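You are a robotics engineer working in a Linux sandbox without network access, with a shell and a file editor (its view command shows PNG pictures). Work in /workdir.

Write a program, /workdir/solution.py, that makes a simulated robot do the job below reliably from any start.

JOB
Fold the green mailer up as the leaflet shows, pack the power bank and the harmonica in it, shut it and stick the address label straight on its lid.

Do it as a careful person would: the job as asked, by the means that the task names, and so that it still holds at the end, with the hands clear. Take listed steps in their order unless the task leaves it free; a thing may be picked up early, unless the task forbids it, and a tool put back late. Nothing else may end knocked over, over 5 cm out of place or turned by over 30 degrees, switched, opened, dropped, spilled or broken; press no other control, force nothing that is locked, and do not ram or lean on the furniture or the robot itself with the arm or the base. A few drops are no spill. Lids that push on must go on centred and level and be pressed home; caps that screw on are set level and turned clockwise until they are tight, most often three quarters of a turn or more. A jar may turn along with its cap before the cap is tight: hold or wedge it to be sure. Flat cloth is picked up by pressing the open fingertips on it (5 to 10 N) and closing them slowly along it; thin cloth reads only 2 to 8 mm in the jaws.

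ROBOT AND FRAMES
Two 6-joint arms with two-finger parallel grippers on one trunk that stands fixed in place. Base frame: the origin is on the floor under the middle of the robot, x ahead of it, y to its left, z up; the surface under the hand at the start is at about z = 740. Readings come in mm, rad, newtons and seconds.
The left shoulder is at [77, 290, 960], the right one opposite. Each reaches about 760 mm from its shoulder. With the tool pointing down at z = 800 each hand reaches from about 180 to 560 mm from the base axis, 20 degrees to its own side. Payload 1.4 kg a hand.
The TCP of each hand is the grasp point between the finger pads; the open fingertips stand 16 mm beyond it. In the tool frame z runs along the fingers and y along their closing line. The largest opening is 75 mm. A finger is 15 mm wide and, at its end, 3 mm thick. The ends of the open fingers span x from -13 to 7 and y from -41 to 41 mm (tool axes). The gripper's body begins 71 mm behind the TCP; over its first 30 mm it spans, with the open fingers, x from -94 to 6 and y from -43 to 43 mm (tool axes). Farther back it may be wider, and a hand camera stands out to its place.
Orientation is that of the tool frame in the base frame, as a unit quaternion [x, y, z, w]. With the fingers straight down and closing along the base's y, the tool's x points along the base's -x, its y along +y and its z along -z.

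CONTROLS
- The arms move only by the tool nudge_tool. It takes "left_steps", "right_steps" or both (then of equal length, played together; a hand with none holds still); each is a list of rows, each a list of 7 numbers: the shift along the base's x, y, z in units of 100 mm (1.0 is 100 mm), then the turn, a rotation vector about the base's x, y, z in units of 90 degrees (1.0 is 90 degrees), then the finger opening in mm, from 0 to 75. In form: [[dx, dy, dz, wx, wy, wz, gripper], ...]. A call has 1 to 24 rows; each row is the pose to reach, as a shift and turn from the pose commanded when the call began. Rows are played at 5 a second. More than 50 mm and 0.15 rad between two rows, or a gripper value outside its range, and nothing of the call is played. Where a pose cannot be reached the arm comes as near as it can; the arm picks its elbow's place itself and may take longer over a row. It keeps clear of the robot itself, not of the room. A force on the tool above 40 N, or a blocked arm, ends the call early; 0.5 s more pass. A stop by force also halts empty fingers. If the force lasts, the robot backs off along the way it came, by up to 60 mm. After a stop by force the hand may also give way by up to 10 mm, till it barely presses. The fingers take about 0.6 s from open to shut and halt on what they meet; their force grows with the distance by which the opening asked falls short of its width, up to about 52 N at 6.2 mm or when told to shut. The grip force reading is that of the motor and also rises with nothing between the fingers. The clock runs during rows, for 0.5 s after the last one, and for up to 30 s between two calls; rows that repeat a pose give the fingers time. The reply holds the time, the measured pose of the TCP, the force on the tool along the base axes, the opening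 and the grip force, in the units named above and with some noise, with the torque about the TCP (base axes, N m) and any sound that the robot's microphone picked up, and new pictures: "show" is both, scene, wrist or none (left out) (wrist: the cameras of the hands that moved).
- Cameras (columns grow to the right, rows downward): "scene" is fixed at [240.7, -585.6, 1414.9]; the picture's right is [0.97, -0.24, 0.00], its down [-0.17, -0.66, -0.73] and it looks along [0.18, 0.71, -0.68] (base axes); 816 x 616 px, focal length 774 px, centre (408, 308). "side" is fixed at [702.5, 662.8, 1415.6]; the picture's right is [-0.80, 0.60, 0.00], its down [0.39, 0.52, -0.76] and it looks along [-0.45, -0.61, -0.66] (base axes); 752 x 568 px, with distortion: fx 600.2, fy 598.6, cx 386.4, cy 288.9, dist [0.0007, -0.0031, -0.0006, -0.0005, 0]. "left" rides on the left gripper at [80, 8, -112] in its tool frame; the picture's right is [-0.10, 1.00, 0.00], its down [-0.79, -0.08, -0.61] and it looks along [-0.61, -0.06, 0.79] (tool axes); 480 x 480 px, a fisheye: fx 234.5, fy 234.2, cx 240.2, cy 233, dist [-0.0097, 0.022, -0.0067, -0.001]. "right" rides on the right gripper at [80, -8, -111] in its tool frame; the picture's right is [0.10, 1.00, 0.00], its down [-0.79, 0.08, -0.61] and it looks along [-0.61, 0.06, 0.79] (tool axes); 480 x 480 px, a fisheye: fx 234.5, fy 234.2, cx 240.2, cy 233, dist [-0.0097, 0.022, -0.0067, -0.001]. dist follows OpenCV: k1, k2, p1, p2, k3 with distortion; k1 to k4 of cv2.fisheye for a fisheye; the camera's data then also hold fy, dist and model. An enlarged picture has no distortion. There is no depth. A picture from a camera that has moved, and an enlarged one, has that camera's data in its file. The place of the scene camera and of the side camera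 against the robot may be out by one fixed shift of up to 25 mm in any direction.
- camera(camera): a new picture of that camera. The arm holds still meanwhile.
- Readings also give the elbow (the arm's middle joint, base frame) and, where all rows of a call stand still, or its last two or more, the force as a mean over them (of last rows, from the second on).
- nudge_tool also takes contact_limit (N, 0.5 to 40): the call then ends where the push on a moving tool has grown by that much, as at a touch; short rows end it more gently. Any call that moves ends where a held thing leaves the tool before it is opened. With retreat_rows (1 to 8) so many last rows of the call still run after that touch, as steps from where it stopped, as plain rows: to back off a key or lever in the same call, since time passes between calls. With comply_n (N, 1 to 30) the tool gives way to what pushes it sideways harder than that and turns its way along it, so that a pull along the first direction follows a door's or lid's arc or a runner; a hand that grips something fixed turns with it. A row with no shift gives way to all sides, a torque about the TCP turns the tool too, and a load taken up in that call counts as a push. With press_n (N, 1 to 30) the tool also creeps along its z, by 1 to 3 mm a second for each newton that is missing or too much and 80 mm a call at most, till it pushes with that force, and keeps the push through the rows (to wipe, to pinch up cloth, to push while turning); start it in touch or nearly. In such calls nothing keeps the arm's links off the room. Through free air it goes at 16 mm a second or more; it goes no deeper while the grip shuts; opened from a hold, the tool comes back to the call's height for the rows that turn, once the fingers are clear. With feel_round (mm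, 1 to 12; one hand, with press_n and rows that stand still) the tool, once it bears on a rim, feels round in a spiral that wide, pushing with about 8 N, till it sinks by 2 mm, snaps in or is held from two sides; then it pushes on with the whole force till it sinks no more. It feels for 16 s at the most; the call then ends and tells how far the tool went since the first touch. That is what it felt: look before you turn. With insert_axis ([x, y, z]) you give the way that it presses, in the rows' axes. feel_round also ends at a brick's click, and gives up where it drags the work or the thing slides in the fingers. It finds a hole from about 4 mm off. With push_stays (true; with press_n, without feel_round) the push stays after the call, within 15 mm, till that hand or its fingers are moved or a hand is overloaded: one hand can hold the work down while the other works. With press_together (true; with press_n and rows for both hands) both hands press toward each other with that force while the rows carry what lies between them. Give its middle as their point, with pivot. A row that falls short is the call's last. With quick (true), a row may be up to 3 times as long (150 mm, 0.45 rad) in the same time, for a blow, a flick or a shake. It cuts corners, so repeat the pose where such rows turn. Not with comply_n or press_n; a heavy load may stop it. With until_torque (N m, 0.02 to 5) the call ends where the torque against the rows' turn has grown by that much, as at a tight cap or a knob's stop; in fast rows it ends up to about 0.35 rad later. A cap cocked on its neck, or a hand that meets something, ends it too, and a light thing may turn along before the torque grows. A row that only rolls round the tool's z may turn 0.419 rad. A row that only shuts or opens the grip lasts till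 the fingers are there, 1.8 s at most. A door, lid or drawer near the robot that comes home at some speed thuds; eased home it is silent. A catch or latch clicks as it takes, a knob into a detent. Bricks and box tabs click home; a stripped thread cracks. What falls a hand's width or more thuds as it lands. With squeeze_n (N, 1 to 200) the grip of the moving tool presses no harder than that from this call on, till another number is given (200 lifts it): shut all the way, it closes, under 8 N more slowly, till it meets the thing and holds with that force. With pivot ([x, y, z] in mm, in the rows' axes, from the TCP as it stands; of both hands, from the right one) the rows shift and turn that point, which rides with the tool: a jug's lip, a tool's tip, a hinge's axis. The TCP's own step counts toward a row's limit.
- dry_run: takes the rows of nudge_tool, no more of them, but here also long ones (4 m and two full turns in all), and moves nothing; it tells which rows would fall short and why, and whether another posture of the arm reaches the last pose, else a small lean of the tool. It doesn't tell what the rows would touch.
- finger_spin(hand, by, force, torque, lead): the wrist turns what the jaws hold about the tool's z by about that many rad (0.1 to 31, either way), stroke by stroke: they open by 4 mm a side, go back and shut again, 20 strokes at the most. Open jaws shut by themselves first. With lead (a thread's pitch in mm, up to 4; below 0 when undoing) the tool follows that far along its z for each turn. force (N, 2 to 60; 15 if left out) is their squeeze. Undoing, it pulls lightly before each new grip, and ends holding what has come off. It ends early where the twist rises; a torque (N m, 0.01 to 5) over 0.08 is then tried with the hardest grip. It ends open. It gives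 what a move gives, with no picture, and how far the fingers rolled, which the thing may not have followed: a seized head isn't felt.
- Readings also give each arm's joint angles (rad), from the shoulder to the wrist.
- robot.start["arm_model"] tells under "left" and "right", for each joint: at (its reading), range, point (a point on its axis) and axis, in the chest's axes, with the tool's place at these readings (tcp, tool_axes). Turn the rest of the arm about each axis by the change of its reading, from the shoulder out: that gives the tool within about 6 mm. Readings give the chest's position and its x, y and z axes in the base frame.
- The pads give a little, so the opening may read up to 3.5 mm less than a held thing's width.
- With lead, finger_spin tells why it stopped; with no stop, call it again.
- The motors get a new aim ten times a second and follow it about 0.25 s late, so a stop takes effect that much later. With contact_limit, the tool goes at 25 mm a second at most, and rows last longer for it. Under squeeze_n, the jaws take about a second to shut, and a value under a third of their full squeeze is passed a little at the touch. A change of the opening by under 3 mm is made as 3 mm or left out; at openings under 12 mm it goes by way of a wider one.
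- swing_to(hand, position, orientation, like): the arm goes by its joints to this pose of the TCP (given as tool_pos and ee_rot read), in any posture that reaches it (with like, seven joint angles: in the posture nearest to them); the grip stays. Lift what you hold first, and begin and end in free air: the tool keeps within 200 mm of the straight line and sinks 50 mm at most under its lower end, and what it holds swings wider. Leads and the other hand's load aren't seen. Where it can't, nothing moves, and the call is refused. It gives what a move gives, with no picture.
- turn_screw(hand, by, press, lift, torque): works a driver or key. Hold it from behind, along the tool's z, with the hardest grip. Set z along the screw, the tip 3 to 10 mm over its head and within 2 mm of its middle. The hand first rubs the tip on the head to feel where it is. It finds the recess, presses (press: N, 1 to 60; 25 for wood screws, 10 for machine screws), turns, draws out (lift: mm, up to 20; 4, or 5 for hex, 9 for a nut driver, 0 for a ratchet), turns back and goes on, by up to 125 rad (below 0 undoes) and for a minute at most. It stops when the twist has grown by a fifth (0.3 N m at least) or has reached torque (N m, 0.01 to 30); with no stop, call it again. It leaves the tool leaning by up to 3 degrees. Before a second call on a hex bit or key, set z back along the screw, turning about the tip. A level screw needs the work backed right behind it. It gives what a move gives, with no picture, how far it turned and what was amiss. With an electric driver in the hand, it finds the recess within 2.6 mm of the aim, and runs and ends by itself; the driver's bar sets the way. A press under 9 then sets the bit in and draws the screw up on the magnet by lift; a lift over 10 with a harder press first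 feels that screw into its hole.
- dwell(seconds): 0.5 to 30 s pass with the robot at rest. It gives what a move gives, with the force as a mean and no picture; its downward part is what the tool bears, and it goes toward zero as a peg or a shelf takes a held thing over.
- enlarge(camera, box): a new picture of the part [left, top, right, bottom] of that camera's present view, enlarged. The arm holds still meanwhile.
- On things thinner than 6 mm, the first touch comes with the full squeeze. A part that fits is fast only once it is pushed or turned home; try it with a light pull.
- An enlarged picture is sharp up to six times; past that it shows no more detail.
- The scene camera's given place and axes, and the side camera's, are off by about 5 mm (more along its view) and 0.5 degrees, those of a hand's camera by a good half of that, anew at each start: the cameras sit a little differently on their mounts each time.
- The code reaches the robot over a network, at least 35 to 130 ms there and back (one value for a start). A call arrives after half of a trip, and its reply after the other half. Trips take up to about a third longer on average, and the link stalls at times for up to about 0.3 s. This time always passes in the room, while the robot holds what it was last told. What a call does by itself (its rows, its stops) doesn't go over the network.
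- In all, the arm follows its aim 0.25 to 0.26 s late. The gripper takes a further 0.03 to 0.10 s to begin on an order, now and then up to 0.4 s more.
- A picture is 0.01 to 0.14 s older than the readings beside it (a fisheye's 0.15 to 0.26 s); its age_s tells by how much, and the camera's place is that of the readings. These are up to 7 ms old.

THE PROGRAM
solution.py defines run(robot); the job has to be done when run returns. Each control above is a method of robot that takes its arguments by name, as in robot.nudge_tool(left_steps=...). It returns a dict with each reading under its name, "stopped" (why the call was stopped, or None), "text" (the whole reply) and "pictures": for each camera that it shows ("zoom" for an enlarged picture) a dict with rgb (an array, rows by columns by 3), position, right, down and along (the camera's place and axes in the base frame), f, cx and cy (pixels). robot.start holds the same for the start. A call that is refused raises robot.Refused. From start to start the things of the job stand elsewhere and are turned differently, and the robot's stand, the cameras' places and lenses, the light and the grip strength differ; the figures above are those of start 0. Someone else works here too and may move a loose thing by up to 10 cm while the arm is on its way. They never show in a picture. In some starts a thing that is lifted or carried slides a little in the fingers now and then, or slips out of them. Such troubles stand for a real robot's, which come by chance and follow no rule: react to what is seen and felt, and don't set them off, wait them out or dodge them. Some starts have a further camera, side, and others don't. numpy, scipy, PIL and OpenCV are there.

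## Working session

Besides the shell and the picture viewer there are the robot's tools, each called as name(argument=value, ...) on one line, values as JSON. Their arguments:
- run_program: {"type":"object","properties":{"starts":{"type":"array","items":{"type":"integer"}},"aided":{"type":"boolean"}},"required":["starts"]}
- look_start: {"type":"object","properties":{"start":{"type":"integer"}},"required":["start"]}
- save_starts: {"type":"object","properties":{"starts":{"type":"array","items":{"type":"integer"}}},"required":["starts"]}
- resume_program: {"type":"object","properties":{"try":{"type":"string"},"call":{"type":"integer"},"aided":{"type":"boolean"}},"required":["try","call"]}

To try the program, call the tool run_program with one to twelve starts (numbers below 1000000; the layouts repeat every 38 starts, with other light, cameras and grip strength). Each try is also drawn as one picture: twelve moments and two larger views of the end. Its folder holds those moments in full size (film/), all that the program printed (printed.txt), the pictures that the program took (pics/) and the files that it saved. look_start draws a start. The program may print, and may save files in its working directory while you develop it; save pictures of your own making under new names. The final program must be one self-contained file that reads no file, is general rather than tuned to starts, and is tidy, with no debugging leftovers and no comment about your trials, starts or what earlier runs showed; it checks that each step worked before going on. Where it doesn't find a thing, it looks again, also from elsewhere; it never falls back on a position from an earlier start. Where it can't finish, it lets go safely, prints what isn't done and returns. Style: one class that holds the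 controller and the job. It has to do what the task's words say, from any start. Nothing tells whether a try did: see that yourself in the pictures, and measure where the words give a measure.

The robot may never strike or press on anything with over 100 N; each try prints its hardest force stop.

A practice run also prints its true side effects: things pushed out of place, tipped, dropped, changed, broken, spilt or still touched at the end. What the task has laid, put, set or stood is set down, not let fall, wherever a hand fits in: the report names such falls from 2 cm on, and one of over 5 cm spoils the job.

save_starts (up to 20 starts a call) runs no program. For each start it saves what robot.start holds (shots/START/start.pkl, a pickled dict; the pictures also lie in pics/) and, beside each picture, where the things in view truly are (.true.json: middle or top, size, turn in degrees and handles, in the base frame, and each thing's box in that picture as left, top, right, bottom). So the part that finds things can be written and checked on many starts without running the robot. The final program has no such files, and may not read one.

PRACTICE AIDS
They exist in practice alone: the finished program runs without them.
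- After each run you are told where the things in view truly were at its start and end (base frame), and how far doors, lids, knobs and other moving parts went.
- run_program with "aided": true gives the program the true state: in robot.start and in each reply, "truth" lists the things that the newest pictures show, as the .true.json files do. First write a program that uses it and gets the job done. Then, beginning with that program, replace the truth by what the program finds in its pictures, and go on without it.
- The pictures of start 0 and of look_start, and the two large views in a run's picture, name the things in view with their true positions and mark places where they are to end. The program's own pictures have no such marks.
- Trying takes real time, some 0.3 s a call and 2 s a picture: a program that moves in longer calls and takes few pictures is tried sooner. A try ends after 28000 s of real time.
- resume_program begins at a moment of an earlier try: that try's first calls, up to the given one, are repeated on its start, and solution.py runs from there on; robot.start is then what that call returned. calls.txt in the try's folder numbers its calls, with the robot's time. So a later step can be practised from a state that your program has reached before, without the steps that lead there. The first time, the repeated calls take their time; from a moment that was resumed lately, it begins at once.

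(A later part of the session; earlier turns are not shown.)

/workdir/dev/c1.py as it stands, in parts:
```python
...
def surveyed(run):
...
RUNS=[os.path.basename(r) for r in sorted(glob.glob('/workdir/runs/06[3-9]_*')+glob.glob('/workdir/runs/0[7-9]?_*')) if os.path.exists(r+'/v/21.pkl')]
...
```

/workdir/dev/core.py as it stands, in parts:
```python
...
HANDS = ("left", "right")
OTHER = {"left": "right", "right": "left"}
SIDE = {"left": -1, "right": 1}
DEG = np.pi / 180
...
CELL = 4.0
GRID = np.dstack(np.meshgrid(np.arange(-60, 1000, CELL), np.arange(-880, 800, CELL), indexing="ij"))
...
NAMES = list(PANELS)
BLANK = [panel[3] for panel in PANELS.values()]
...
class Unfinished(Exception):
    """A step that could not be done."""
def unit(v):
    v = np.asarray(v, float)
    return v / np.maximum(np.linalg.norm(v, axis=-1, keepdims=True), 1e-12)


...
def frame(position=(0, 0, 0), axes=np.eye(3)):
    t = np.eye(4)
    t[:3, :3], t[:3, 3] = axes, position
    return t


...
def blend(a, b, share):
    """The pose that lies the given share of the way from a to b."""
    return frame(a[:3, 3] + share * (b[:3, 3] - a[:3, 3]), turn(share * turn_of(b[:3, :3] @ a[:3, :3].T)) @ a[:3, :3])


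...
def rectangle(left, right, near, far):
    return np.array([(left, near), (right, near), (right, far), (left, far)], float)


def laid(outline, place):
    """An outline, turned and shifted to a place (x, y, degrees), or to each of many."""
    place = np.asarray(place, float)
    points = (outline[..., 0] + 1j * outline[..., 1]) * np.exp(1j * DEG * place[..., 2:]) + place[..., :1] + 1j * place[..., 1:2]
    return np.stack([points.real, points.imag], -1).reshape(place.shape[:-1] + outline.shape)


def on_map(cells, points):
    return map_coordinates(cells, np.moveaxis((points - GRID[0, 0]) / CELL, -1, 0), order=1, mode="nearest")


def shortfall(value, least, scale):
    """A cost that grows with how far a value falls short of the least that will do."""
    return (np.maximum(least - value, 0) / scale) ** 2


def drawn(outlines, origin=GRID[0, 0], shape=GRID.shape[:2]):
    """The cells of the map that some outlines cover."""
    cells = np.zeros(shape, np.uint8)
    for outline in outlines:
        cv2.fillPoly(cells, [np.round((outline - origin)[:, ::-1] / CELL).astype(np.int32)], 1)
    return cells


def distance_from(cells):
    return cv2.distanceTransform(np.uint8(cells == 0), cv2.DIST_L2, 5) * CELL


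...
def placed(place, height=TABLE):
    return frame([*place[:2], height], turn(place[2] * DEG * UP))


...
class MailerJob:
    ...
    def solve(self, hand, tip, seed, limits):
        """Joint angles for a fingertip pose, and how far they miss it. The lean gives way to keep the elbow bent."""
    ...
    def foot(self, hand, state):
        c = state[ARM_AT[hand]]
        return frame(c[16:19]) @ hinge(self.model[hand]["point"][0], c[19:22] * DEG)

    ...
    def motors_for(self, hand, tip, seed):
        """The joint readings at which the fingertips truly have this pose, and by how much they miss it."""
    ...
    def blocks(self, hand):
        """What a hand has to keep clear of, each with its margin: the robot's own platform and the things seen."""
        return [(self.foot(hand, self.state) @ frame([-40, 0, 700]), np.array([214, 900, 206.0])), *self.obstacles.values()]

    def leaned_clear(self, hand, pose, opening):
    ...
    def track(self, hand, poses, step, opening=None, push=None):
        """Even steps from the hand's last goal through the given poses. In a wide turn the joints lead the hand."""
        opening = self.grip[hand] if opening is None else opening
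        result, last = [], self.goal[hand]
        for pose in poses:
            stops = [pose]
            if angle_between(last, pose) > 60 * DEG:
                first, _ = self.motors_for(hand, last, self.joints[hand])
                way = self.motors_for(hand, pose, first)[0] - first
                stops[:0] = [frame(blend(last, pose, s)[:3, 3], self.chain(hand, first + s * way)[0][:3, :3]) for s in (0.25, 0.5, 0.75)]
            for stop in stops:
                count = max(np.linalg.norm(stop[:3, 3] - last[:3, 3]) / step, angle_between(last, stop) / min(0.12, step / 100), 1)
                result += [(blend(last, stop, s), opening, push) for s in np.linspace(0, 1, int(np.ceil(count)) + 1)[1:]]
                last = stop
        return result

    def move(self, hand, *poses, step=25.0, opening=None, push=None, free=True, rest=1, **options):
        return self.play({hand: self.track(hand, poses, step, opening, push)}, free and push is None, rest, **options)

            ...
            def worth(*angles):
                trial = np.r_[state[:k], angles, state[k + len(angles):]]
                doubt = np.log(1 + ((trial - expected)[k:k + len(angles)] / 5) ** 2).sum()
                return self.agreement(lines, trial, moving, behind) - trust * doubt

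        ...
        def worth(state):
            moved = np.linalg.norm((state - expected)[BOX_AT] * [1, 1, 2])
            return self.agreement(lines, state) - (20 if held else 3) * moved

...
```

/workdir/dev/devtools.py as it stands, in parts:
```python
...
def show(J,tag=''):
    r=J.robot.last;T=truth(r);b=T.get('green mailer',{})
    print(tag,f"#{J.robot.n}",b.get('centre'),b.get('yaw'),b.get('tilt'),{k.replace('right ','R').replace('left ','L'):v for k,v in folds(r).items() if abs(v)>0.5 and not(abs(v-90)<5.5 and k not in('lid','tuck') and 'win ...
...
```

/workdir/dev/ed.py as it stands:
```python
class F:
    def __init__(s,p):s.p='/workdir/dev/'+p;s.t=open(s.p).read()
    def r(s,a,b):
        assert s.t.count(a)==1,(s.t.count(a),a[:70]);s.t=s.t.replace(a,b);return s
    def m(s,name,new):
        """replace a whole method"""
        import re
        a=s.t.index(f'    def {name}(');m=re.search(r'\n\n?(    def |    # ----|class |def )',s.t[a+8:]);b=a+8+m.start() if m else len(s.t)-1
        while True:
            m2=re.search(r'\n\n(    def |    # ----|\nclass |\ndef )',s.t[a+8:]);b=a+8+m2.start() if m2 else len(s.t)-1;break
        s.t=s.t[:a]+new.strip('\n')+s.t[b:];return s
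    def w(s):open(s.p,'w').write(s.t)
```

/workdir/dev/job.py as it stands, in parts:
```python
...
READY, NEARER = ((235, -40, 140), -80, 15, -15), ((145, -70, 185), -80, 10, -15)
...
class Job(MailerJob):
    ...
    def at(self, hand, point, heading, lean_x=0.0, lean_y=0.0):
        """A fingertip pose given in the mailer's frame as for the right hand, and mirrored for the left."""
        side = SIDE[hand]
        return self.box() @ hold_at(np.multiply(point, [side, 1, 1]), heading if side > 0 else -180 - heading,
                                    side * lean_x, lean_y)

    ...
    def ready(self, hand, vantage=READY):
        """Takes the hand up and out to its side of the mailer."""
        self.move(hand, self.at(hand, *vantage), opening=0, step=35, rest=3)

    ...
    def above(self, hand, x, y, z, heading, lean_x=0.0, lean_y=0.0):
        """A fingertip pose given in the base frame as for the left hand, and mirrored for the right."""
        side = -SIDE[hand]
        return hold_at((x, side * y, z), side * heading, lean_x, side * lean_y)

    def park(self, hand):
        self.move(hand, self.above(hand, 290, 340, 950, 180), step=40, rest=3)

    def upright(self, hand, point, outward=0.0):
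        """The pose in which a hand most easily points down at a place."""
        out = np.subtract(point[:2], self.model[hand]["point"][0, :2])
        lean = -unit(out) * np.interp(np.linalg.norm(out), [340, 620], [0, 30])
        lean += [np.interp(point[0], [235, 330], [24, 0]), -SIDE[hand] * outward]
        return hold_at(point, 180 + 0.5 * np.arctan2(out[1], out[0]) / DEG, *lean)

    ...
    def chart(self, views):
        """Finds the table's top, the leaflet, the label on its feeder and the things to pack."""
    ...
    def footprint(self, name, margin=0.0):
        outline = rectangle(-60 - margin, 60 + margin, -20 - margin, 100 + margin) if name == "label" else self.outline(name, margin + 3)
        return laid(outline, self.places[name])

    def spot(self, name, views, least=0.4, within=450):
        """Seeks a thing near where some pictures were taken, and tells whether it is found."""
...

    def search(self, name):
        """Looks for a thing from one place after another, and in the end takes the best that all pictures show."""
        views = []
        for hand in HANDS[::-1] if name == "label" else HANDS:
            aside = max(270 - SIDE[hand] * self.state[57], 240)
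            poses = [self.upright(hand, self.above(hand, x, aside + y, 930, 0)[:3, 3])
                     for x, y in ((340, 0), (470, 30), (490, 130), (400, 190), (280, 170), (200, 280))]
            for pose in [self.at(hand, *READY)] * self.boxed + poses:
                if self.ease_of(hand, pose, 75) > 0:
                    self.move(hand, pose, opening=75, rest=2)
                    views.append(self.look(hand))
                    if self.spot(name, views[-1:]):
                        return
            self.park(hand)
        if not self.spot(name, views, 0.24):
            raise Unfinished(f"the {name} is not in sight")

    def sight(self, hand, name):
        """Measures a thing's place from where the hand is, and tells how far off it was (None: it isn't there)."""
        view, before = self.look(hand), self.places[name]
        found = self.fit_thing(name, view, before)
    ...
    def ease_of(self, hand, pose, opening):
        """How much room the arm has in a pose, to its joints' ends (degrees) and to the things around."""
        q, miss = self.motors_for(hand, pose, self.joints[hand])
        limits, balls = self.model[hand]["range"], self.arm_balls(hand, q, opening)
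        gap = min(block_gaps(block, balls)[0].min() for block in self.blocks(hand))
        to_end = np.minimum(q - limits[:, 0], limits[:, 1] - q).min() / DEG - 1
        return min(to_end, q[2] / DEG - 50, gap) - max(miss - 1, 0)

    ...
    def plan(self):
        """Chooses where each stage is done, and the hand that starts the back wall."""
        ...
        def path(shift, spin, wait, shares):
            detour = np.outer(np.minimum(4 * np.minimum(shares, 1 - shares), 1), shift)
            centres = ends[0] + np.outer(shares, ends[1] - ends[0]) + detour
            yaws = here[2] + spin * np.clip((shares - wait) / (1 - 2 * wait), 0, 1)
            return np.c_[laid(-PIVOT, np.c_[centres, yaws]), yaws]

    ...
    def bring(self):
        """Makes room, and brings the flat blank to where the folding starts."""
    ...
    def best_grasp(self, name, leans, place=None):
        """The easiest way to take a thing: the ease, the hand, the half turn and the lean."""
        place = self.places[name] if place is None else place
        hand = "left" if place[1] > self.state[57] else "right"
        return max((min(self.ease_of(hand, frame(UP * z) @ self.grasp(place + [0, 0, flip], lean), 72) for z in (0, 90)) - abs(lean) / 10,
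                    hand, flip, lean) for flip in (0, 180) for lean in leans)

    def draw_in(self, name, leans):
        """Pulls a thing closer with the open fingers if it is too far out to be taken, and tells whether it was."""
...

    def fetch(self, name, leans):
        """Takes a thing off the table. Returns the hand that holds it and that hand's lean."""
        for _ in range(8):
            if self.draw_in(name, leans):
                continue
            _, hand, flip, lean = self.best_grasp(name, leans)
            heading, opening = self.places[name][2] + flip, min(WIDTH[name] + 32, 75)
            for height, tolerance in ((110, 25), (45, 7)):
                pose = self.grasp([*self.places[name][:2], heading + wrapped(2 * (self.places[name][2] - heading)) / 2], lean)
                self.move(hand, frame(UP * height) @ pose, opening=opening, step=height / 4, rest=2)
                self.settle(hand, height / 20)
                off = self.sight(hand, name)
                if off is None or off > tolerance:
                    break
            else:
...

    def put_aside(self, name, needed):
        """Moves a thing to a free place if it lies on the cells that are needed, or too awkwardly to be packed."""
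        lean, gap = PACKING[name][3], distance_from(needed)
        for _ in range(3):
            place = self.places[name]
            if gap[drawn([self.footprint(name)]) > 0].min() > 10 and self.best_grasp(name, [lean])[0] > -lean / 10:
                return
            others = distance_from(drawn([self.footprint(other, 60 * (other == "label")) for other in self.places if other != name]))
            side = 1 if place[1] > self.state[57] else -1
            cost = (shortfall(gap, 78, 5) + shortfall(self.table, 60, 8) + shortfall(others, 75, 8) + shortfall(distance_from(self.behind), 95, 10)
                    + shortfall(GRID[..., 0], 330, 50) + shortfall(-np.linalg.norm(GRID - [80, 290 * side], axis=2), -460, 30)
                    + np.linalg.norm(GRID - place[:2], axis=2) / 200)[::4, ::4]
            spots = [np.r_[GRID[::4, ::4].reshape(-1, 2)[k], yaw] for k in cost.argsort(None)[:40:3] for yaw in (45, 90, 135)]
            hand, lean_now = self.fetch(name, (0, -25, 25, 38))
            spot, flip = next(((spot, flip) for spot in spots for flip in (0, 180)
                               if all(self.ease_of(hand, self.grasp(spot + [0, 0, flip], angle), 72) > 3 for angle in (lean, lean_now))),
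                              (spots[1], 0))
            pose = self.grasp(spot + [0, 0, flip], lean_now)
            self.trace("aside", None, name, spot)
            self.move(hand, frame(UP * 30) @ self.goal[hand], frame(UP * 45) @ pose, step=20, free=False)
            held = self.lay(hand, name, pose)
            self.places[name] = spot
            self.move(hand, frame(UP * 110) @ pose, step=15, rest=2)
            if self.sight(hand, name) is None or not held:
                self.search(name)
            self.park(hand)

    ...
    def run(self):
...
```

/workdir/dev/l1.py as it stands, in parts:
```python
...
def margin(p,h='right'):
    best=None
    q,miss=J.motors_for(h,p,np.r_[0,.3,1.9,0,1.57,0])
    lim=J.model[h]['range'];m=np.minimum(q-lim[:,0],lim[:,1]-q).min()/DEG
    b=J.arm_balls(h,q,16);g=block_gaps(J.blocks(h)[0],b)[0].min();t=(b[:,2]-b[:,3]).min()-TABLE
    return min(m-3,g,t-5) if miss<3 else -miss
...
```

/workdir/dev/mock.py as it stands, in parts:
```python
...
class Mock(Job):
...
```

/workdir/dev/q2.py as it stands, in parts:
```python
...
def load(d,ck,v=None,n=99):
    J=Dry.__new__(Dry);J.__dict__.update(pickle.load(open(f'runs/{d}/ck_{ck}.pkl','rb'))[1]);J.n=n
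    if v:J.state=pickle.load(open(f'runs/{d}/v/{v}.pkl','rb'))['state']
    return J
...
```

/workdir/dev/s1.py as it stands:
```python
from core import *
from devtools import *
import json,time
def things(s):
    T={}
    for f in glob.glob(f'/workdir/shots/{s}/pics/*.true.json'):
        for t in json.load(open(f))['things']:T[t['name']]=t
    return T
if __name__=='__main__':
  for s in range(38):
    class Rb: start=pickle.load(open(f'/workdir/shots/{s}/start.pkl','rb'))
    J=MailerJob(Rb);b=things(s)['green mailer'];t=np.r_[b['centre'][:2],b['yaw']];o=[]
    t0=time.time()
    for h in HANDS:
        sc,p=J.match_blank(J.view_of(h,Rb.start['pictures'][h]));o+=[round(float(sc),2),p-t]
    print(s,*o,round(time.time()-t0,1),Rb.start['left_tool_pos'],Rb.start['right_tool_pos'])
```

View /workdir/view/a.png

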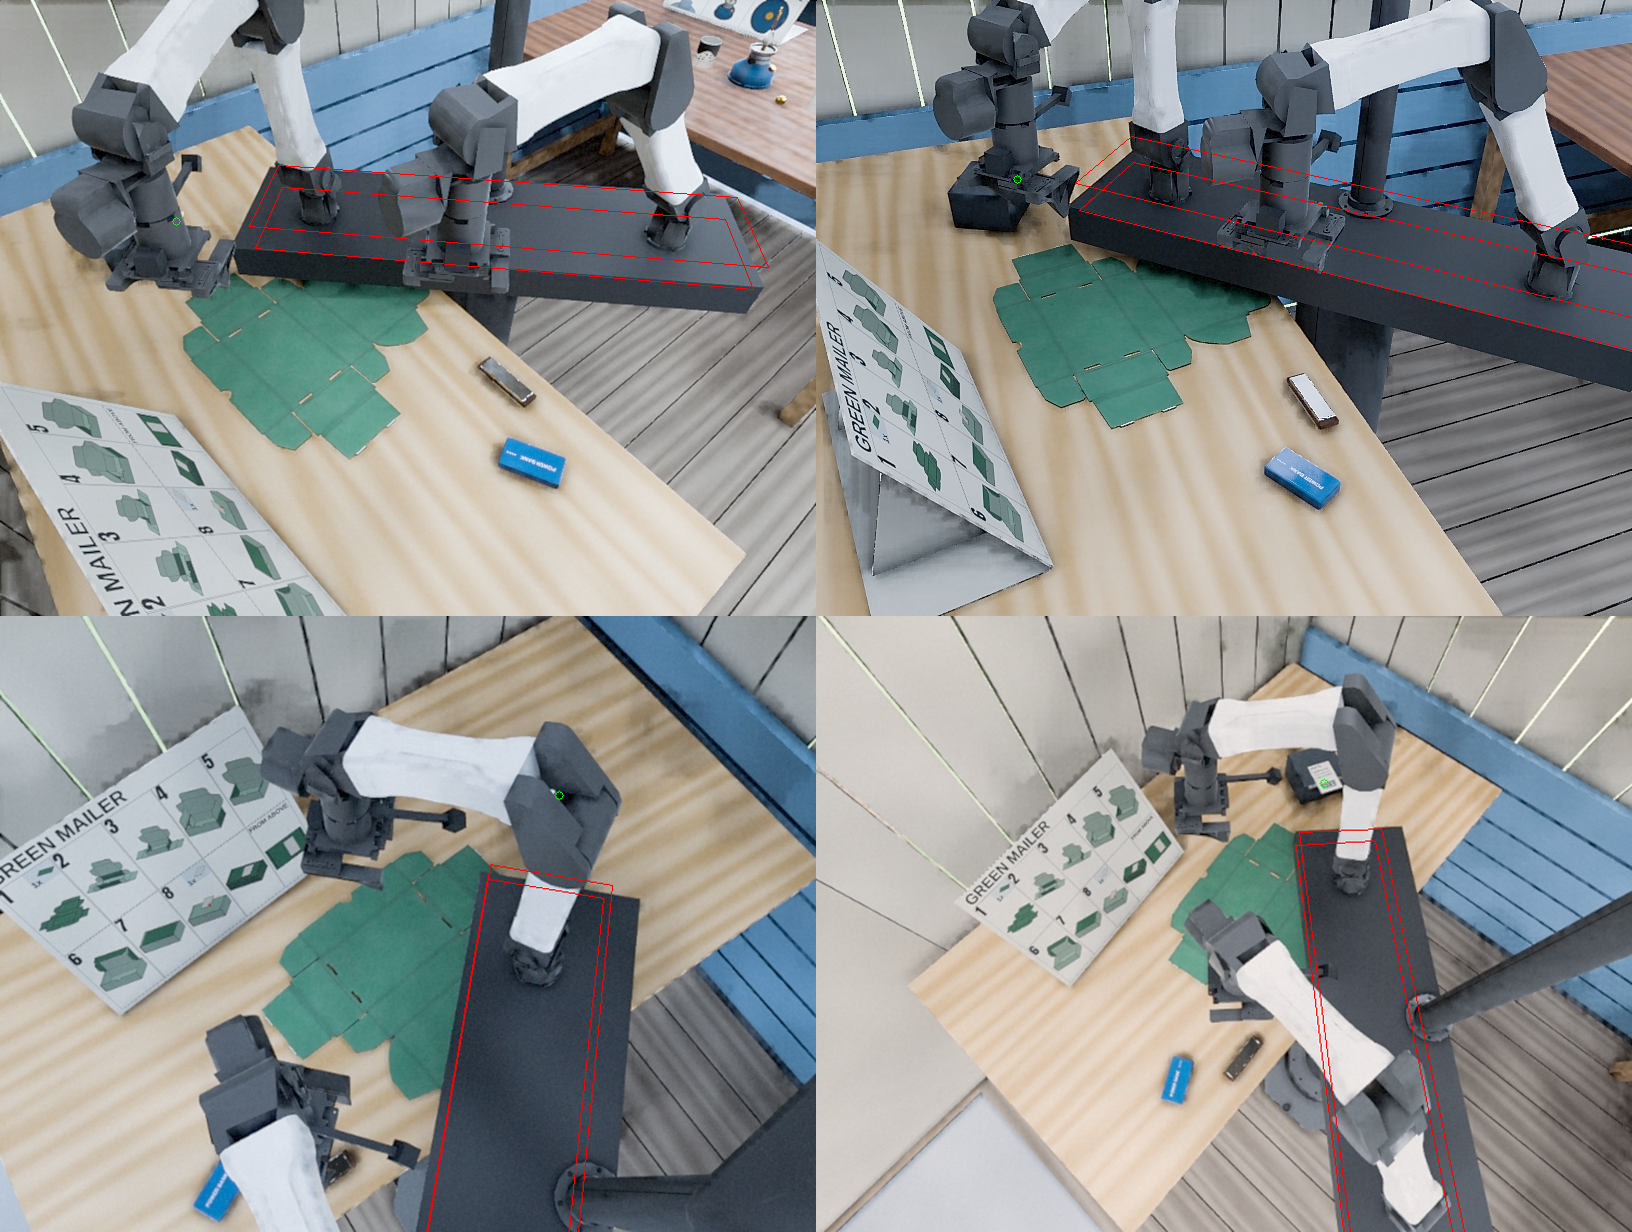

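```bash
cd /workdir/dev; export OMP_NUM_THREADS=1 OPENBLAS_NUM_THREADS=1; cat > p6.py <<'E'
import numpy as np,pickle
def ray(s,c,u,v):
    d=pickle.load(open(f'/workdir/shots/{s}/start.pkl','rb'))['pictures'][c];k=d['rgb'].shape[1]/816
    r=np.array(d['along'])+np.array(d['right'])*(u*k-d['cx'])/d['f']+np.array(d['down'])*(v*k-d['cy'])/d['f'];return np.array(d['position']),r/np.linalg.norm(r)
def tri(*R):
    A=sum(np.eye(3)-np.outer(r,r) for p,r in R);b=sum((np.eye(3)-np.outer(r,r))@p for p,r in R);x=np.linalg.solve(A,b);return x.round(),[round(float(np.linalg.norm(np.cross(x-p,r)))) for p,r in R]
print('front right top',tri(ray(1006,'scene',236,244),ray(18,'scene',1069-816,209),ray(18,'side',481,872-616),ray(1006,'side',1294-816,828-616)))
print('front right bottom',tri(ray(1006,'scene',238,273),ray(18,'scene',1069-816,238)))
print('back right top',tri(ray(1006,'scene',270,167),ray(18,'side',640,899-616),ray(1006,'side',1401-816,827-616)))
E
python p6.py; sed -n '/^    def foot/,/^$/p' core.py; sed -n '/^    def solve/,/^    def motors_for/p' core.py; grep -n 'THINGS =' -A4 core.py; sed -n '/^    def match_thing/,/^    def fit_thing/p' core.py; sed -n '/^    def evidence/,/^$/p;/^def best_rectangle/,/^$/p' core.py
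```

```text
front right top (array([ 168., -441.,  861.]), [9, 10, 15, 15])
front right bottom (array([ 130., -478.,  760.]), [7, 7])
back right top (array([ -79., -449.,  851.]), [13, 17, 7])
    def foot(self, hand, state):
        c = state[ARM_AT[hand]]
        return frame(c[16:19]) @ hinge(self.model[hand]["point"][0], c[19:22] * DEG)

    def solve(self, hand, tip, seed, limits):
        """Joint angles for a fingertip pose, and how far they miss it. The lean gives way to keep the elbow bent."""
        q = np.clip(seed, *limits.T)
        for _ in range(50):
            t, points, axes = self.chain(hand, q)
            place, weight = apply(t, TIP), np.array([1, 1, 1, 35, 35, 35, 20.0 * (q[2] < ELBOW)])
            error = np.r_[tip[:3, 3] - place, turn_of(tip[:3, :3] @ t[:3, :3].T), ELBOW - q[2]] * weight
            jacobian = np.vstack([np.cross(axes, place - points).T, axes.T, np.eye(6)[2]]) * weight[:, None]
            for _ in range(2):
                step = np.linalg.solve(jacobian.T @ jacobian + 9 * np.eye(6), jacobian.T @ error)
                stuck = ((q <= limits[:, 0]) & (step < 0)) | ((q >= limits[:, 1]) & (step > 0))
                if not stuck.any():
                    break
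                jacobian[:, stuck] = 0
            if abs(step).max() < 1e-4:
                break
            q = np.clip(q + step * min(1, 0.3 / abs(step).max()), *limits.T)
        return q, np.linalg.norm(error[:6])

    def weight_torques(self, hand, q):
        tool, points, axes = self.chain(hand, q)
        places = np.array([(points[1] + points[2]) / 2, (points[2] + points[3]) / 2, points[4],
                           apply(tool, [-44, 0, -120])])
        weights = np.outer([1.2, 1.0, 0.7, 0.7], -9.81 * UP)
        return np.array([np.cross(places[j:] - points[j + 1], weights[j:]).sum(0) @ axes[j + 1]
                         for j in range(4)]) / 1000

    def joint_errors(self, hand, q, way, state):
        c = state[ARM_AT[hand]]
        return (c[:6] - c[6:12] * way + np.r_[0, c[12:16] * self.weight_torques(hand, q), 0]) * DEG

    def foot(self, hand, state):
        c = state[ARM_AT[hand]]
        return frame(c[16:19]) @ hinge(self.model[hand]["point"][0], c[19:22] * DEG)

    def correction(self, hand, q, way, state):
        """What takes a pose as read to where it truly is."""
        true = self.chain(hand, q + self.joint_errors(hand, q, way, state))[0]
        return self.foot(hand, state) @ true @ inverse(self.chain(hand, q)[0])

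    def read_tool(self, hand):
        return frame(self.reply[f"{hand}_tool_pos"], Rotation.from_quat(self.reply[f"{hand}_ee_rot"]).as_matrix())

    def tip(self, hand):
        """The true pose of the fingertips' end."""
        fix = self.correction(hand, self.joints[hand], self.way[hand], self.state)
        return fix @ self.read_tool(hand) @ frame(TIP)

    def motors_for(self, hand, tip, seed):
29:THINGS = {"power bank": (44, 23, TABLE, TABLE + 18), "harmonica": (46, 13, TABLE, TABLE + 18),
30-          "label": (28, 42, TABLE + 75, TABLE + 75)}
31-ITEMS = ("power bank", "harmonica")
32-
33-# An arm's errors: joint zeros, backlash, sag, shift and turn of its foot, shift and turn of its camera.
    def match_thing(self, name, views, allowed):
        """Where a thing fits some pictures best, and how well."""
        inner, outer, top = self.outline(name, -2), self.outline(name, 4), THINGS[name][3]
        if name == "label":
            layers = [(self.evidence(views, "white", top), [inner], []),
                      (self.evidence(views, "dark", top), [rectangle(-54, 54, 0, 90)], [outer])]
            return best_place(layers, range(-180, 180, 5), allowed)
        evidence = self.evidence(views, "blue" if name == "power bank" else "steel", top)
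        ends = [laid(rectangle(-8, 8, -14, 14), (side * (THINGS[name][0] + 22), 0, 0)) for side in (-1, 1)]
        layers = [(evidence, [inner], []), (-evidence, [self.outline(name, 28)], [self.outline(name, 12)]), (-evidence, ends, [])]
        if name == "harmonica":
            layers.append((self.evidence(views, "edge", top), [self.outline(name, 3)], [self.outline(name, -5)]))
        return best_place(layers, range(0, 180, 6), allowed)

    def fit_thing(self, name, view, place):
def best_rectangle(evidence, centre):
    """The outline of the rectangle round a point that takes in the most of a map's evidence."""
    steps, middle, best = np.arange(-1440, 1441, 8.0), 180, (-np.inf, None)
    for yaw in range(90):
        points = laid(np.dstack(np.meshgrid(steps, steps, indexing="ij")), (*centre, yaw))
        cells, spans = sample(evidence, (points - GRID[0, 0])[..., ::-1] / CELL), [(middle - 20, middle + 20)] * 2
        for axis in (0, 1, 0, 1):
            sums = np.nan_to_num(np.moveaxis(cells, axis, 0)[:, slice(*spans[1 - axis])], nan=-0.1).sum(1).cumsum()
            spans[axis] = sums[:middle].argmin(), middle + sums[middle:].argmax()
        if (score := sums[spans[1][1]] - sums[spans[1][0]]) > best[0]:
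            best = score, laid(rectangle(*steps[np.ravel(spans)] + 4), (*centre, yaw))
    return best[1]

    def evidence(self, views, kind, height):
        """How much the views agree, for each cell at a height, that it has a kind of colour (from -1 to 1)."""
        total, weight = 0, 0.1
        for view in views:
            votes = self.from_above(view, np.where(view["masked"], np.nan, 2 * self.colour(view, kind) - 1), height)
            eye = self.camera_pose(view, self.state)[:3, 3]
            steep = np.isfinite(votes) / (1 + ((GRID - eye[:2]) ** 2).sum(2) / (eye[2] - height) ** 2)
            total, weight = total + steep * np.nan_to_num(votes), weight + steep
        return total / weight
```

```bash
cd /workdir/dev; export OMP_NUM_THREADS=1 OPENBLAS_NUM_THREADS=1; cp core.py core_v14.py; cp job.py job_v14.py; sed -n '/^def unit/,/^$/p;/^def hold_at/,/^$/p;/^def shortfall/,/^$/p;/^def blend/,/^$/p' core.py; sed -n 10,28p core.py; cat mock.py; cat s2.py | head -20; grep -n 'best_grasp\|self.fetch\|draw_in' job.py | cut -c1-150; cat stub.py
```

```text
def unit(v):
    v = np.asarray(v, float)
    return v / np.maximum(np.linalg.norm(v, axis=-1, keepdims=True), 1e-12)

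def blend(a, b, share):
    """The pose that lies the given share of the way from a to b."""
    return frame(a[:3, 3] + share * (b[:3, 3] - a[:3, 3]), turn(share * turn_of(b[:3, :3] @ a[:3, :3].T)) @ a[:3, :3])

def hold_at(point, heading, lean_x=0.0, lean_y=0.0):
    """A fingertip pose: the camera side faces the heading, and the wrist leans toward +x and +y (degrees)."""
    c, s = np.cos(heading * DEG), np.sin(heading * DEG)
    down = np.array([[c, s, 0], [s, -c, 0], [0, 0, -1.0]])
    return frame(point, turn(np.array([-lean_y, lean_x, 0]) * DEG) @ down)

def shortfall(value, least, scale):
    """A cost that grows with how far a value falls short of the least that will do."""
    return (np.maximum(least - value, 0) / scale) ** 2


HANDS = ("left", "right")
OTHER = {"left": "right", "right": "left"}
SIDE = {"left": -1, "right": 1}
DEG = np.pi / 180
UP = np.array([0.0, 0.0, 1.0])
TABLE = 740.0
CARD = 3.0
JOINTS = [0, 1, 3, 4, 5, 6]
TIP = np.array([1.0, 0.0, 16.0])
ELBOW = 55 * DEG

CELL = 4.0
GRID = np.dstack(np.meshgrid(np.arange(-60, 1000, CELL), np.arange(-880, 800, CELL), indexing="ij"))
WIDEST = 62 * DEG
# How much a fit trusts the expected angle of a fold that has just been worked, and of one that was left alone.
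WORKED, UNTOUCHED = 15, 30

# Half length, half width, and the heights of foot and top.
import sys,pickle,inspect
sys.path.insert(0,'/workdir/dev')
from job import *
from devtools import *
class Mock(Job):
    def __init__(s,x=420,y=0,yaw=-90,quiet=False):
        class Rb: start=pickle.load(open('/workdir/shots/29/start.pkl','rb'))
        Job.__init__(s,Rb);s.state[BOX_AT]=[x,y,yaw];s.q={};s.quiet=quiet;s.seen={}
        s.poses={}
        for h in HANDS:
            s.goal[h]=s.at(h,(235,-40,140),-80,15,-15);s.joints[h]=s.motors_for(h,s.goal[h],s.joints[h])[0];s.grip[h]=0
    def tip(s,h):return s.goal.get(h,np.eye(4))
    def folded(s,angles):
        s.anim=dict(angles);return Job.folded(s,angles)
    def at(s,*a,**k):
        p=Job.at(s,*a,**k)
        if getattr(s,'anim',None):s.poses[np.round(p[:3,3]).tobytes()]=s.anim;s.anim=None
        return p
    def settle(s,*a):pass
    def lift(s,hand,edge,y,radius,attitude,angle,radial=6.):
        r=Job.lift(s,hand,edge,y,radius,attitude,angle,radial);return angle
    def dwell(s,*a):pass
    def play(s,tracks,free=True,rest=1,**o):
        st=[f for f in inspect.stack(0)[1:12] if f.filename.endswith('job.py')]
        tag='/'.join(f'{f.function}:{f.lineno}' for f in [f for f in st[::-1] if f.function not in('run','attempt','fold_walls','fold_sides','close_lid','pack_things','label_lid','find_room','steady','stick_label')][:1])
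        worst={}
        def rec(k,v,info):
            if v<worst.get(k,(1e9,))[0]:worst[k]=(v,info)
        for k in range(len(list(tracks.values())[0])):
            for h,tr in tracks.items():
                pose,op,push=tr[k]
                p2=s.leaned_clear(h,pose,op);rec('leaned',5-np.linalg.norm(turn_of(p2[:3,:3]@pose[:3,:3].T))/DEG,(h[0],np.round(s.local(h,pose[:3,3])).tolist()));q,miss=s.motors_for(h,p2,s.joints[h]);s.joints[h]=q;s.goal[h]=pose;s.grip[h]=op
                lim=s.model[h]['range'];m=np.minimum(q-lim[:,0],lim[:,1]-q)/DEG
                here=np.round(s.local(h,pose[:3,3])).astype(int).tolist()
                rec('reach',-miss+1 if miss>1 else 99,(h[0],here));rec('J%d'%(m.argmin()+1),m.min(),(h[0],here))
                if push is not None:
                    t,p,a=s.chain(h,q);aim=q+np.cross(a,apply(t,TIP)-p)@push/STIFFNESS
                    rec('offset',100-np.linalg.norm(s.chain(h,aim)[0][:3,3]-t[:3,3]),(h[0],here))
                    m=np.minimum(aim-lim[:,0],lim[:,1]-aim)/DEG;rec('J%d'%(m.argmin()+1),m.min(),(h[0],here))
            fr=Job.folded(s,s.poses.get(np.round(pose[:3,3]).tobytes(),{}))
            B={h:s.arm_balls(h,s.joints[h],s.grip[h]) for h in HANDS}
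            for h in HANDS:
                b=B[h];d=apply(inverse(s.goal[h]),b[:,:3]);far=d[:,2]<-22;b=b[far];d=d[far]
                for n in NAMES:
                    g=panel_gaps(fr,n,b);i=g.argmin();rec(h[0]+':'+n,g[i],(np.round(d[i]).astype(int).tolist(),here))
                rec(h[0]+':table',(b[:,2]-b[:,3]).min()-TABLE,here)
                l=apply(inverse(s.box()),b[:,:3]);rec(h[0]+':feeder',(np.hypot(np.maximum(262-abs(l[:,0]),0),np.maximum(l[:,2]-78,0))-b[:,3]).min(),here)
                near=b[b[:,2]-b[:,3]<905];rec(h[0]+':platform',(near[:,0]-near[:,3]).min()-160 if len(near) else 99,here)
            a,b=B['left'],B['right'];g=np.linalg.norm(a[:,None,:3]-b[None,:,:3],axis=2)-a[:,None,3]-b[None,:,3]
            rec('arms',g.min()-20,here)
        for k,(v,info) in worst.items():
            key=(tag.split(':')[0],k)
            if v<-3 and not k.endswith('feeder') and v<s.seen.get(key,99)-2:s.seen[key]=v;print(' ',tag,k,round(v),str(info).replace(' ',''))
        return True
from job import *
from devtools import *
from s1 import things
from mont import mont
def load(path):
    class Rb: start=None;Refused=Exception
    J=restore(Job,Rb,path)
    for v in J.views:
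        J.read_tool=lambda h:J.chain(h,v['joints'])[0];J.grip[v['hand']]=v.get('grip',75)
        w=J.view_of(v['hand'],dict(v['lens'],rgb=v['rgb']))
        for k in w:
            if k not in('joints','way'):v[k]=w[k]
    del J.read_tool
    return J
if __name__=='__main__':
  ims=[]
  for s in (0,4,13,18,24,31,32,33):
    J=load(f'/workdir/runs/062_start{s}/ck_survey.pkl')
    votes=np.zeros(GRID.shape[:2]);seen=votes.copy();o=[]
    for v in J.views:
452:    def best_grasp(self, name, leans, place=None):
459:    def draw_in(self, name, leans):
462:        ease, hand, _, _ = self.best_grasp(name, leans)
468:        length = next((length for length in range(30, 150, 15) if self.best_grasp(name, leans, place + length * way)[0] > 8), 150)
488:            if self.draw_in(name, leans):
490:            _, hand, flip, lean = self.best_grasp(name, leans)
535:            if gap[drawn([self.footprint(name)]) > 0].min() > 10 and self.best_grasp(name, [lean])[0] > -lean / 10:
543:            hand, lean_now = self.fetch(name, (0, -25, 25, 38))
842:        hand, _ = self.fetch(name, [lean])
import sys
sys.path.insert(0,'/workdir/dev')
import devrun
def run(robot):devrun.go(robot,'see')
```

```bash
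cd /workdir/dev; export OMP_NUM_THREADS=1 OPENBLAS_NUM_THREADS=1; python - <<'E'
from ed import F
c=F('core.py')
c.r('''ELBOW = 55 * DEG
''','''ELBOW = 55 * DEG
# The middle and the half sizes of the platform that the arms stand on, with a margin.
PLATFORM = np.array([-40, 0, 700.0]), np.array([214, 470, 206.0])
''')
c.r('''        return [(self.foot(hand, self.state) @ frame([-40, 0, 700]), np.array([214, 900, 206.0])), *self.obstacles.values()]
''','''        return [(self.foot(hand, self.state) @ frame(PLATFORM[0]), PLATFORM[1]), *self.obstacles.values()]
''')
c.r('''        opening = self.grip[hand] if opening is None else opening
        result, last = [], self.goal[hand]
        for pose in poses:
            stops = [pose]
''','''        def rounded(pose, least):
            out = (pose[:3, 3] - shoulder) * [1, 1, 0]
            return frame(unit(out) * max(least - np.linalg.norm(out), 0)) @ pose

        opening, shoulder = self.grip[hand] if opening is None else opening, self.model[hand]["point"][0]
        result, last = [], self.goal[hand]
        for pose in poses:
            stops, least = [pose], min(320, *(np.linalg.norm(end[:2, 3] - shoulder[:2]) for end in (last, pose)))
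''')
c.r('''                result += [(blend(last, stop, s), opening, push) for s in np.linspace(0, 1, int(np.ceil(count)) + 1)[1:]]
''','''                shares = np.linspace(0, 1, int(np.ceil(count)) + 1)[1:]
                result += [(rounded(blend(last, stop, share), least), opening, push) for share in shares]
''')
c.r('''"""Even steps from the hand's last goal through the given poses. In a wide turn the joints lead the hand."""''','''"""Even steps through some poses that keep off the shoulder. In a wide turn the joints lead the hand."""''')
c.w()
j=F('job.py')
j.r('''        lean += [np.interp(point[0], [235, 330], [24, 0]), -SIDE[hand] * outward]
''','''        off = point[:2] - np.clip(point[:2], (PLATFORM[0] - PLATFORM[1])[:2], (PLATFORM[0] + PLATFORM[1])[:2])
        lean += unit(off) * np.interp(np.linalg.norm(off), [61, 156], [24, 0]) + [0, -SIDE[hand] * outward]
''')
j.m('search','''
    def search(self, name):
        """Looks for a thing from one place after another, and in the end takes the best that all pictures show."""
        views, found = [], False
        for hand in HANDS[::-1] if name == "label" else HANDS:
            aside = max(270 - SIDE[hand] * self.state[57], 240)
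            ahead = [(x, aside + y) for x, y in ((340, 0), (470, 30), (490, 130), (400, 190), (280, 170))]
            beside = [(x, y) for x, y in ((220, 560), (80, 620)) if on_map(self.table, np.array([[x, -SIDE[hand] * y]])) > 30]
            poses = [self.upright(hand, np.array([x, -SIDE[hand] * y, 930])) for x, y in ahead + beside]
            for pose in [self.at(hand, *READY)] * self.boxed + poses:
                if not found and self.ease_of(hand, pose, 75) > 0:
                    self.move(hand, pose, opening=75, rest=2)
                    views.append(self.look(hand))
                    found = self.spot(name, views[-1:])
            self.park(hand)
            if found:
                return
        if not self.spot(name, views, 0.24):
            raise Unfinished(f"the {name} is not in sight")
''')
j.r('''    def best_grasp(self, name, leans, place=None):''','''    def best_grasp(self, name, leans, place=None, hand=None):''')
j.r('''        hand = "left" if place[1] > self.state[57] else "right"
''','''        hand = hand or ("left" if place[1] > self.state[57] else "right")
''')
j.r('''    def fetch(self, name, leans):
        """Takes a thing off the table. Returns the hand that holds it and that hand's lean."""
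        for _ in range(8):
            if self.draw_in(name, leans):
                continue
            _, hand, flip, lean = self.best_grasp(name, leans)
''','''    def fetch(self, name, leans, wanted=None):
        """Takes a thing off the table. Returns the hand that holds it and that hand's lean."""
        for _ in range(8):
            ease, hand, flip, lean = self.best_grasp(name, leans, hand=wanted)
            if ease > 0 and wanted:
                self.park(OTHER[hand])
            elif self.draw_in(name, leans):
                continue
            else:
                _, hand, flip, lean = self.best_grasp(name, leans)
''')
a=j.t.index("            others = distance_from(drawn([self.footprint(other, 60 *");b=j.t.index("            spot, flip = next(((spot, flip)")
j.t=j.t[:a]+'''            choices = {hand: self.free_places(name, hand, gap) for hand in HANDS}
            self.trace("free", None, name, *[choices[hand][0] for hand in HANDS])
            far = "right" if place[1] > self.state[57] else "left"
            across = not self.boxed and choices[far][0] + 8 < choices[OTHER[far]][0]
            hand, lean_now = self.fetch(name, (0, -25, 25, 38), far if across else None)
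            spots = choices[hand][1]
'''+j.t[b:]
j.r('''    def put_aside(self, name, needed):''','''    def free_places(self, name, hand, gap):
        """The cost of the best place where a hand may set a thing aside, and the places in order of their worth."""
        cells, here = GRID[::4, ::4].reshape(-1, 2), self.places[name][:2]
        others = [self.footprint(other, 60 * (other == "label")) for other in self.places if other != name]
        tall = distance_from(self.behind | drawn([self.footprint("label")]))
        cost = (shortfall(gap, 78, 5) + shortfall(self.table, 60, 8) + shortfall(distance_from(drawn(others)), 75, 8)
                + shortfall(distance_from(self.behind), 95, 10))[::4, ::4].ravel()
        cost += shortfall(cells[:, 0], 330, 50) + np.linalg.norm(cells - here, axis=1) / 200
        cost += shortfall(-np.linalg.norm(cells - [80, -290 * SIDE[hand]], axis=1), -460, 30)
        cost += sum(shortfall(on_map(tall, here + share * (cells - here)), 50, 10) for share in (0.2, 0.4, 0.6, 0.8))
        return cost.min(), [np.r_[cells[k], yaw] for k in cost.argsort()[:40:3] for yaw in (45, 90, 135)]

    def put_aside(self, name, needed):''')
j.w()
E
cat > m3.py <<'E'
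# whole flow in the mock, from the survey looks of a real run
from c1 import *
import mock
class M(Job):
    play=mock.Mock.play;folded=mock.Mock.folded;at=mock.Mock.at;tip=mock.Mock.tip
    def settle(s,*a):pass
    def see(s):[s.ready(h) for h in HANDS if h!=s.holder[0]]
    def lift(s,*a):Job.lift(s,*a);return a[5]
    def take(s,*a):Job.take(s,*a);return True
    def holds(s,*a):return True
    def look(s,h):return 0
    def find_blank(s,v):return True
    def absorb(s,*a):return 99
    def sight(s,*a):return 0
    def follow(s,h):pass
    def tuck_is_in(s):return True
    def evidence(s,*a):return np.ones(GRID.shape[:2])
    def trace(s,t,h,*a):
        s.clicks=2
        if t in('TROUBLE','free','aside','stroke','route','plan'):print(t,*[np.round(x,1) if not isinstance(x,str) else x for x in a])
def prepared(run):
    J,V=surveyed(run);J.trace=lambda *a:0
    def se(n):
        J.places[n]=np.array([65.,-614,-162]);J.obstacles['feeder']=(placed(J.places[n])@frame([0,29,30]),np.array([68,78,53.0]))
    J.search=se;J.chart(V);del J.trace,J.search,J.read_tool
    J.__dict__.update(most=dict.fromkeys(NAMES,0.0),load=dict.fromkeys(HANDS,0.0),rise=0.0,holder=(None,None),carried={},boxed=False,home=None,latched=dict.fromkeys(HANDS,0),labelled=False)
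    J.__class__=M;J.reply={"left_opening":3,"right_opening":3,"left_grip_force":0,"right_grip_force":0,"t":0};J.seen={};J.poses={};J.survey=lambda:0
    class R:
        def dwell(s,**k):return {'left_opening':.3,'right_opening':.3}
    J.robot=R()
    for h in HANDS:J.goal[h]=J.above(h,290,340,950,180);J.joints[h]=J.motors_for(h,J.goal[h],J.joints[h])[0]
    return J
if __name__=='__main__':
    J=prepared(sys.argv[1])
    if len(sys.argv)>2:
        J.spot=lambda *a:print('look from',J.goal['right'][:3,3].round(),J.goal['left'][:3,3].round()) or len(a)>2;J.search('label')
    J.run()
E
python m3.py 067_start132 s 2>&1 | cut -c1-150
```

```text
look from [ 340.0 -600.0  930.0] [290.0 340.0 950.0]
look from [ 280.0 -770.0  930.0] [290.0 340.0 950.0]
look from [ 220.0 -560.0  930.0] [290.0 340.0 950.0]
look from [  80.0 -620.0  930.0] [290.0 340.0 950.0]
look from [ 290.0 -340.0  950.0] [340.0 240.0 930.0]
look from [ 290.0 -340.0  950.0] [470.0 270.0 930.0]
look from [ 290.0 -340.0  950.0] [490.0 370.0 930.0]
look from [ 290.0 -340.0  950.0] [400.0 430.0 930.0]
look from [ 290.0 -340.0  950.0] [280.0 410.0 930.0]
look from [ 290.0 -340.0  950.0] [290.0 340.0 950.0]
plan left [400.0  30.0 -99.0] [415.0 -10.0 -90.0] [415.0 -10.0 -90.0] [405.0 -30.0 -90.0] [400.0 -40.0 -90.0]
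route [ 90 150] -142.1 0 5.3
free power bank 116.6 3.2
aside power bank [ 356.0 -560.0   45.0]
free harmonica 117.3 3.7
aside harmonica [ 324.0 -688.0   45.0]
stroke [ 394.9 -136.8   18.9] [120  90] [-120  -90] 1.4
route [30 60] -108.9 0.2 2.3
stroke [421.0 -18.0 -47.6] [-75 150] [  60 -105] 0.0
route [17.9  0.0] -42.4 0 1.0
stroke [415.0 -10.0 -90.0] [-150    0] [150   0] 0.0
route [-0.0 -0.0] 0.0 0 0.7
  calibrate:241 reach -6 ('l',[-40,10,130])
route [-0.0 -0.0] 0.0 0 0.7
  start_back:600 l:left back ear -6 ([-2,29,-45],[92,105,20])
  sweep_back:612 l:left wing -5 ([-16,6,-36],[103,160,86])
  sweep_back:612 r:lid -5 ([-85,-36,-81],[102,48,132])
  sweep_back:612 r:tuck -16 ([-77,-23,-182],[102,48,132])
  start_front:631 l:lid -12 ([-17,9,-63],[50,142,37])
  start_front:631 l:tuck -10 ([-82,20,-85],[50,148,22])
  start_front:631 l:left wing -9 ([-1,33,-96],[50,145,30])
  crease_front:660 r:platform -6 [94,-104,89]
  crease_front:661 leaned -6 ('r',[62.0,-119.0,27.0])
  crease_front:661 r:platform -9 [62,-119,37]
  sweep_back:612 r:right wing -4 ([-21,-4,-28],[104,170,72])
  fold_ears:1233 r:right back ear -4 ([-4,4,-28],[125,92,16])
  fold_ears:1233 r:platform -4 [129,-95,101]
  fold_ears:1233 r:right wing -10 ([-40,39,-182],[62,-44,16])
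  fold_ears:1233 reach -5 ('l',[160,114,92])
  fold_ears:1233 l:left back ear -4 ([-2,-4,-28],[125,92,16])
  fold_ears:1233 l:left wing -10 ([-85,-36,-81],[64,42,16])
  straighten_wing:740 l:left wing -4 ([2,-4,-28],[121,56,126])
  roll_side:809 l:left outer -5 ([0,6,-36],[100,-6,25])
  roll_side:809 l:left top -4 ([-21,-4,-28],[100,-6,25])
  roll_side:809 l:left inner -5 ([0,-6,-36],[100,-6,25])
  roll_side:809 r:right outer -5 ([0,-6,-36],[100,-6,25])
  roll_side:809 r:right top -4 ([-21,4,-28],[100,-6,25])
  roll_side:809 r:right inner -5 ([0,6,-36],[100,-6,25])
  fold_wing:921 l:left wing -4 ([-27,-4,-28],[127,81,105])
  fold_wing:922 l:lid -3 ([-48,16,-54],[62,58,106])
  fold_wing:924 l:tuck -3 ([-48,14,-54],[61,60,106])
  fold_wing:921 r:right wing -4 ([-27,4,-28],[127,81,105])
  fold_wing:922 r:lid -3 ([-48,-16,-54],[62,58,106])
  fold_wing:924 r:tuck -3 ([-48,-14,-54],[61,60,106])
  fold_tuck:897 r:lid -8 ([-11,-8,-45],[55,107,144])
  fold_tuck:897 r:tuck -4 ([-8,-6,-36],[55,96,155])
  fold_tuck:897 r:right wing -9 ([-4,12,-95],[55,107,144])
  fold_tuck:897 r:lid -12 ([-6,-12,-62],[55,120,129])
  shut:990 r:tuck -4 ([2,-4,-28],[5,45,78])
  shut:1007 r:tuck -10 ([-4,-10,-54],[12,-56,72])
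  shut:1013 r:lid -8 ([-2,-8,-45],[5,39,71])
  take_label:1072 r:platform -132 [549,-352,104]
The mailer is folded, packed, shut and labelled.
```

```bash
cd /workdir/dev; export OMP_NUM_THREADS=1 OPENBLAS_NUM_THREADS=1; cat >> p6.py <<'E'
for n,(u,v) in dict(farleft=(907,985),nearleft=(1010,1097),nearright=(1500,790),farright=(1297,663),leafR=(1182,850),leafL=(1070,985)).items():
    p,r=ray(1006,'side',u-816,v-616);print(n,(p+r*(740-p[2])/r[2]).round())
E
python p6.py | tail -6
```

```text
farleft [1054. -173.  740.]
nearleft [792.  79. 740.]
nearright [-426. -628.  740.]
farright [   68. -1133.   740.]
leafR [ 430. -490.  740.]
leafL [ 687. -152.  740.]
```

```bash
cd /workdir/dev; export OMP_NUM_THREADS=1 OPENBLAS_NUM_THREADS=1; python - <<'E'
from ed import F
c=F('core.py')
c.r("self.views, self.table_colour, self.table, self.behind = [], {}, None, None","self.views, self.table_colour, self.table, self.behind, self.rear = [], {}, None, None, None").w()
j=F('job.py')
j.r('''        self.behind = np.zeros_like(top)
        if score > 0.3:
            self.behind = drawn([laid(rectangle(-222, 222, 0, 400), leaflet)])
''','''        self.behind = self.rear = np.zeros_like(top)
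        if score > 0.3:
            self.behind, self.rear = (drawn([laid(rectangle(-x, x, 0, 400), leaflet)]) for x in (222, 900))
''')
j.r('''                + shortfall(distance_from(self.behind), 95, 10))[::4, ::4].ravel()''','''                + shortfall(distance_from(self.behind), 95, 10) + (distance_from(1 - self.rear) / 15) ** 2)
        cost = cost[::4, ::4].ravel()''')
j.r('''            ahead = [(x, aside + y) for x, y in ((340, 0), (470, 30), (490, 130), (400, 190), (280, 170))]
            beside = [(x, y) for x, y in ((220, 560), (80, 620)) if on_map(self.table, np.array([[x, -SIDE[hand] * y]])) > 30]
            poses = [self.upright(hand, np.array([x, -SIDE[hand] * y, 930])) for x, y in ahead + beside]
''','''            ahead = [(x, aside + y) for x, y in ((340, 0), (470, 30), (490, 130), (400, 190), (280, 170))]
            points = np.array([*ahead, (220, 560), (80, 620)]) * [1, -SIDE[hand]]
            poses = [self.upright(hand, np.r_[point, 930]) for point in points[on_map(self.table, points) > -60]]
''')
j.w()
E
python m3.py 067_start132 s 2>&1 | grep -v '^  ' | cut -c1-150; python - <<'E'
from c1 import *
print(len(RUNS),' '.join(r.replace('_start',':') for r in RUNS))
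E
```

```text
look from [ 340.0 -600.0  930.0] [290.0 340.0 950.0]
look from [ 280.0 -770.0  930.0] [290.0 340.0 950.0]
look from [ 220.0 -560.0  930.0] [290.0 340.0 950.0]
look from [  80.0 -620.0  930.0] [290.0 340.0 950.0]
look from [ 290.0 -340.0  950.0] [340.0 240.0 930.0]
look from [ 290.0 -340.0  950.0] [470.0 270.0 930.0]
look from [ 290.0 -340.0  950.0] [290.0 340.0 950.0]
plan left [400.0  30.0 -99.0] [415.0 -10.0 -90.0] [415.0 -10.0 -90.0] [405.0 -30.0 -90.0] [400.0 -40.0 -90.0]
route [ 90 150] -142.1 0 5.3
free power bank 116.6 3.3
aside power bank [ 324.0 -576.0   45.0]
free harmonica 117.3 13.6
aside harmonica [ 276.0 -672.0   45.0]
stroke [ 394.9 -136.8   18.9] [120  90] [-120  -90] 1.4
route [30 60] -108.9 0.2 2.3
stroke [421.0 -18.0 -47.6] [-75 150] [  60 -105] 0.0
route [17.9  0.0] -42.4 0 1.0
stroke [415.0 -10.0 -90.0] [-150    0] [150   0] 0.0
route [-0.0 -0.0] 0.0 0 0.7
route [-0.0 -0.0] 0.0 0 0.7
The mailer is folded, packed, shut and labelled.
56 063:0 063:13 063:2 063:22 063:26 063:31 063:33 063:37 063:4 063:9 064:40 064:45 064:47 064:51 064:53 064:60 064:63 064:64 064:69 064:72 066:101 066:103 066:108 066:77 066:79 066:81 066:82 066:84 066:86 066:87 066:90 066:95 067:126 067:130 067:131 067:132 067:134 067:135 067:137 067:138 067:142 067:144 067:149 067:150 072:152 072:154 072:156 072:158 072:160 072:162 072:163 072:171 072:174 072:177 072:178 072:185
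```

```bash
cd /workdir/dev; export OMP_NUM_THREADS=1 OPENBLAS_NUM_THREADS=1; sed -i 's/points\[on_map(self.table, points) > -60\]/points[on_map(self.table, points) > 40]/' job.py; cat > p7.py <<'E'
from m3 import *
J=prepared('067_start132');J.spot=lambda *a:print('look from',J.goal['right'][:3,3].round(),J.goal['left'][:3,3].round()) or len(a)>2;J.search('label')
J.plan();im=np.zeros((*GRID.shape[:2],3),np.uint8);im[J.table>0]=(90,130,170);im[J.behind>0]//=2;im[J.needed>0]+=np.uint8([60,0,0])
def d(o,c):cv2.polylines(im,[((np.array(o)-GRID[0,0])[:,::-1]/CELL).astype(np.int32)],True,c,1)
sl=J.slide
def slide(path,pts):
    for p in path[::6]:
        for o in BLANK:d(laid(o,p),(0,160,0))
    sl(path,pts)
J.slide=slide;J.bring()
for k in J.places:d(J.footprint(k),(255,255,255))
d(rectangle(-60,168,-441,441),(0,0,255));d([(1054,-173),(561,332),(-426,-628),(68,-1133)],(0,255,255))
cv2.imwrite('/workdir/view/a.png',cv2.resize(im[::-1,::-1],None,fx=2.5,fy=2.5,interpolation=0))
E
python p7.py | grep look
```

```text
look from [ 340.0 -600.0  930.0] [290.0 340.0 950.0]
look from [ 280.0 -770.0  930.0] [290.0 340.0 950.0]
look from [ 220.0 -560.0  930.0] [290.0 340.0 950.0]
look from [  80.0 -620.0  930.0] [290.0 340.0 950.0]
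look from [ 290.0 -340.0  950.0] [290.0 340.0 950.0]
```

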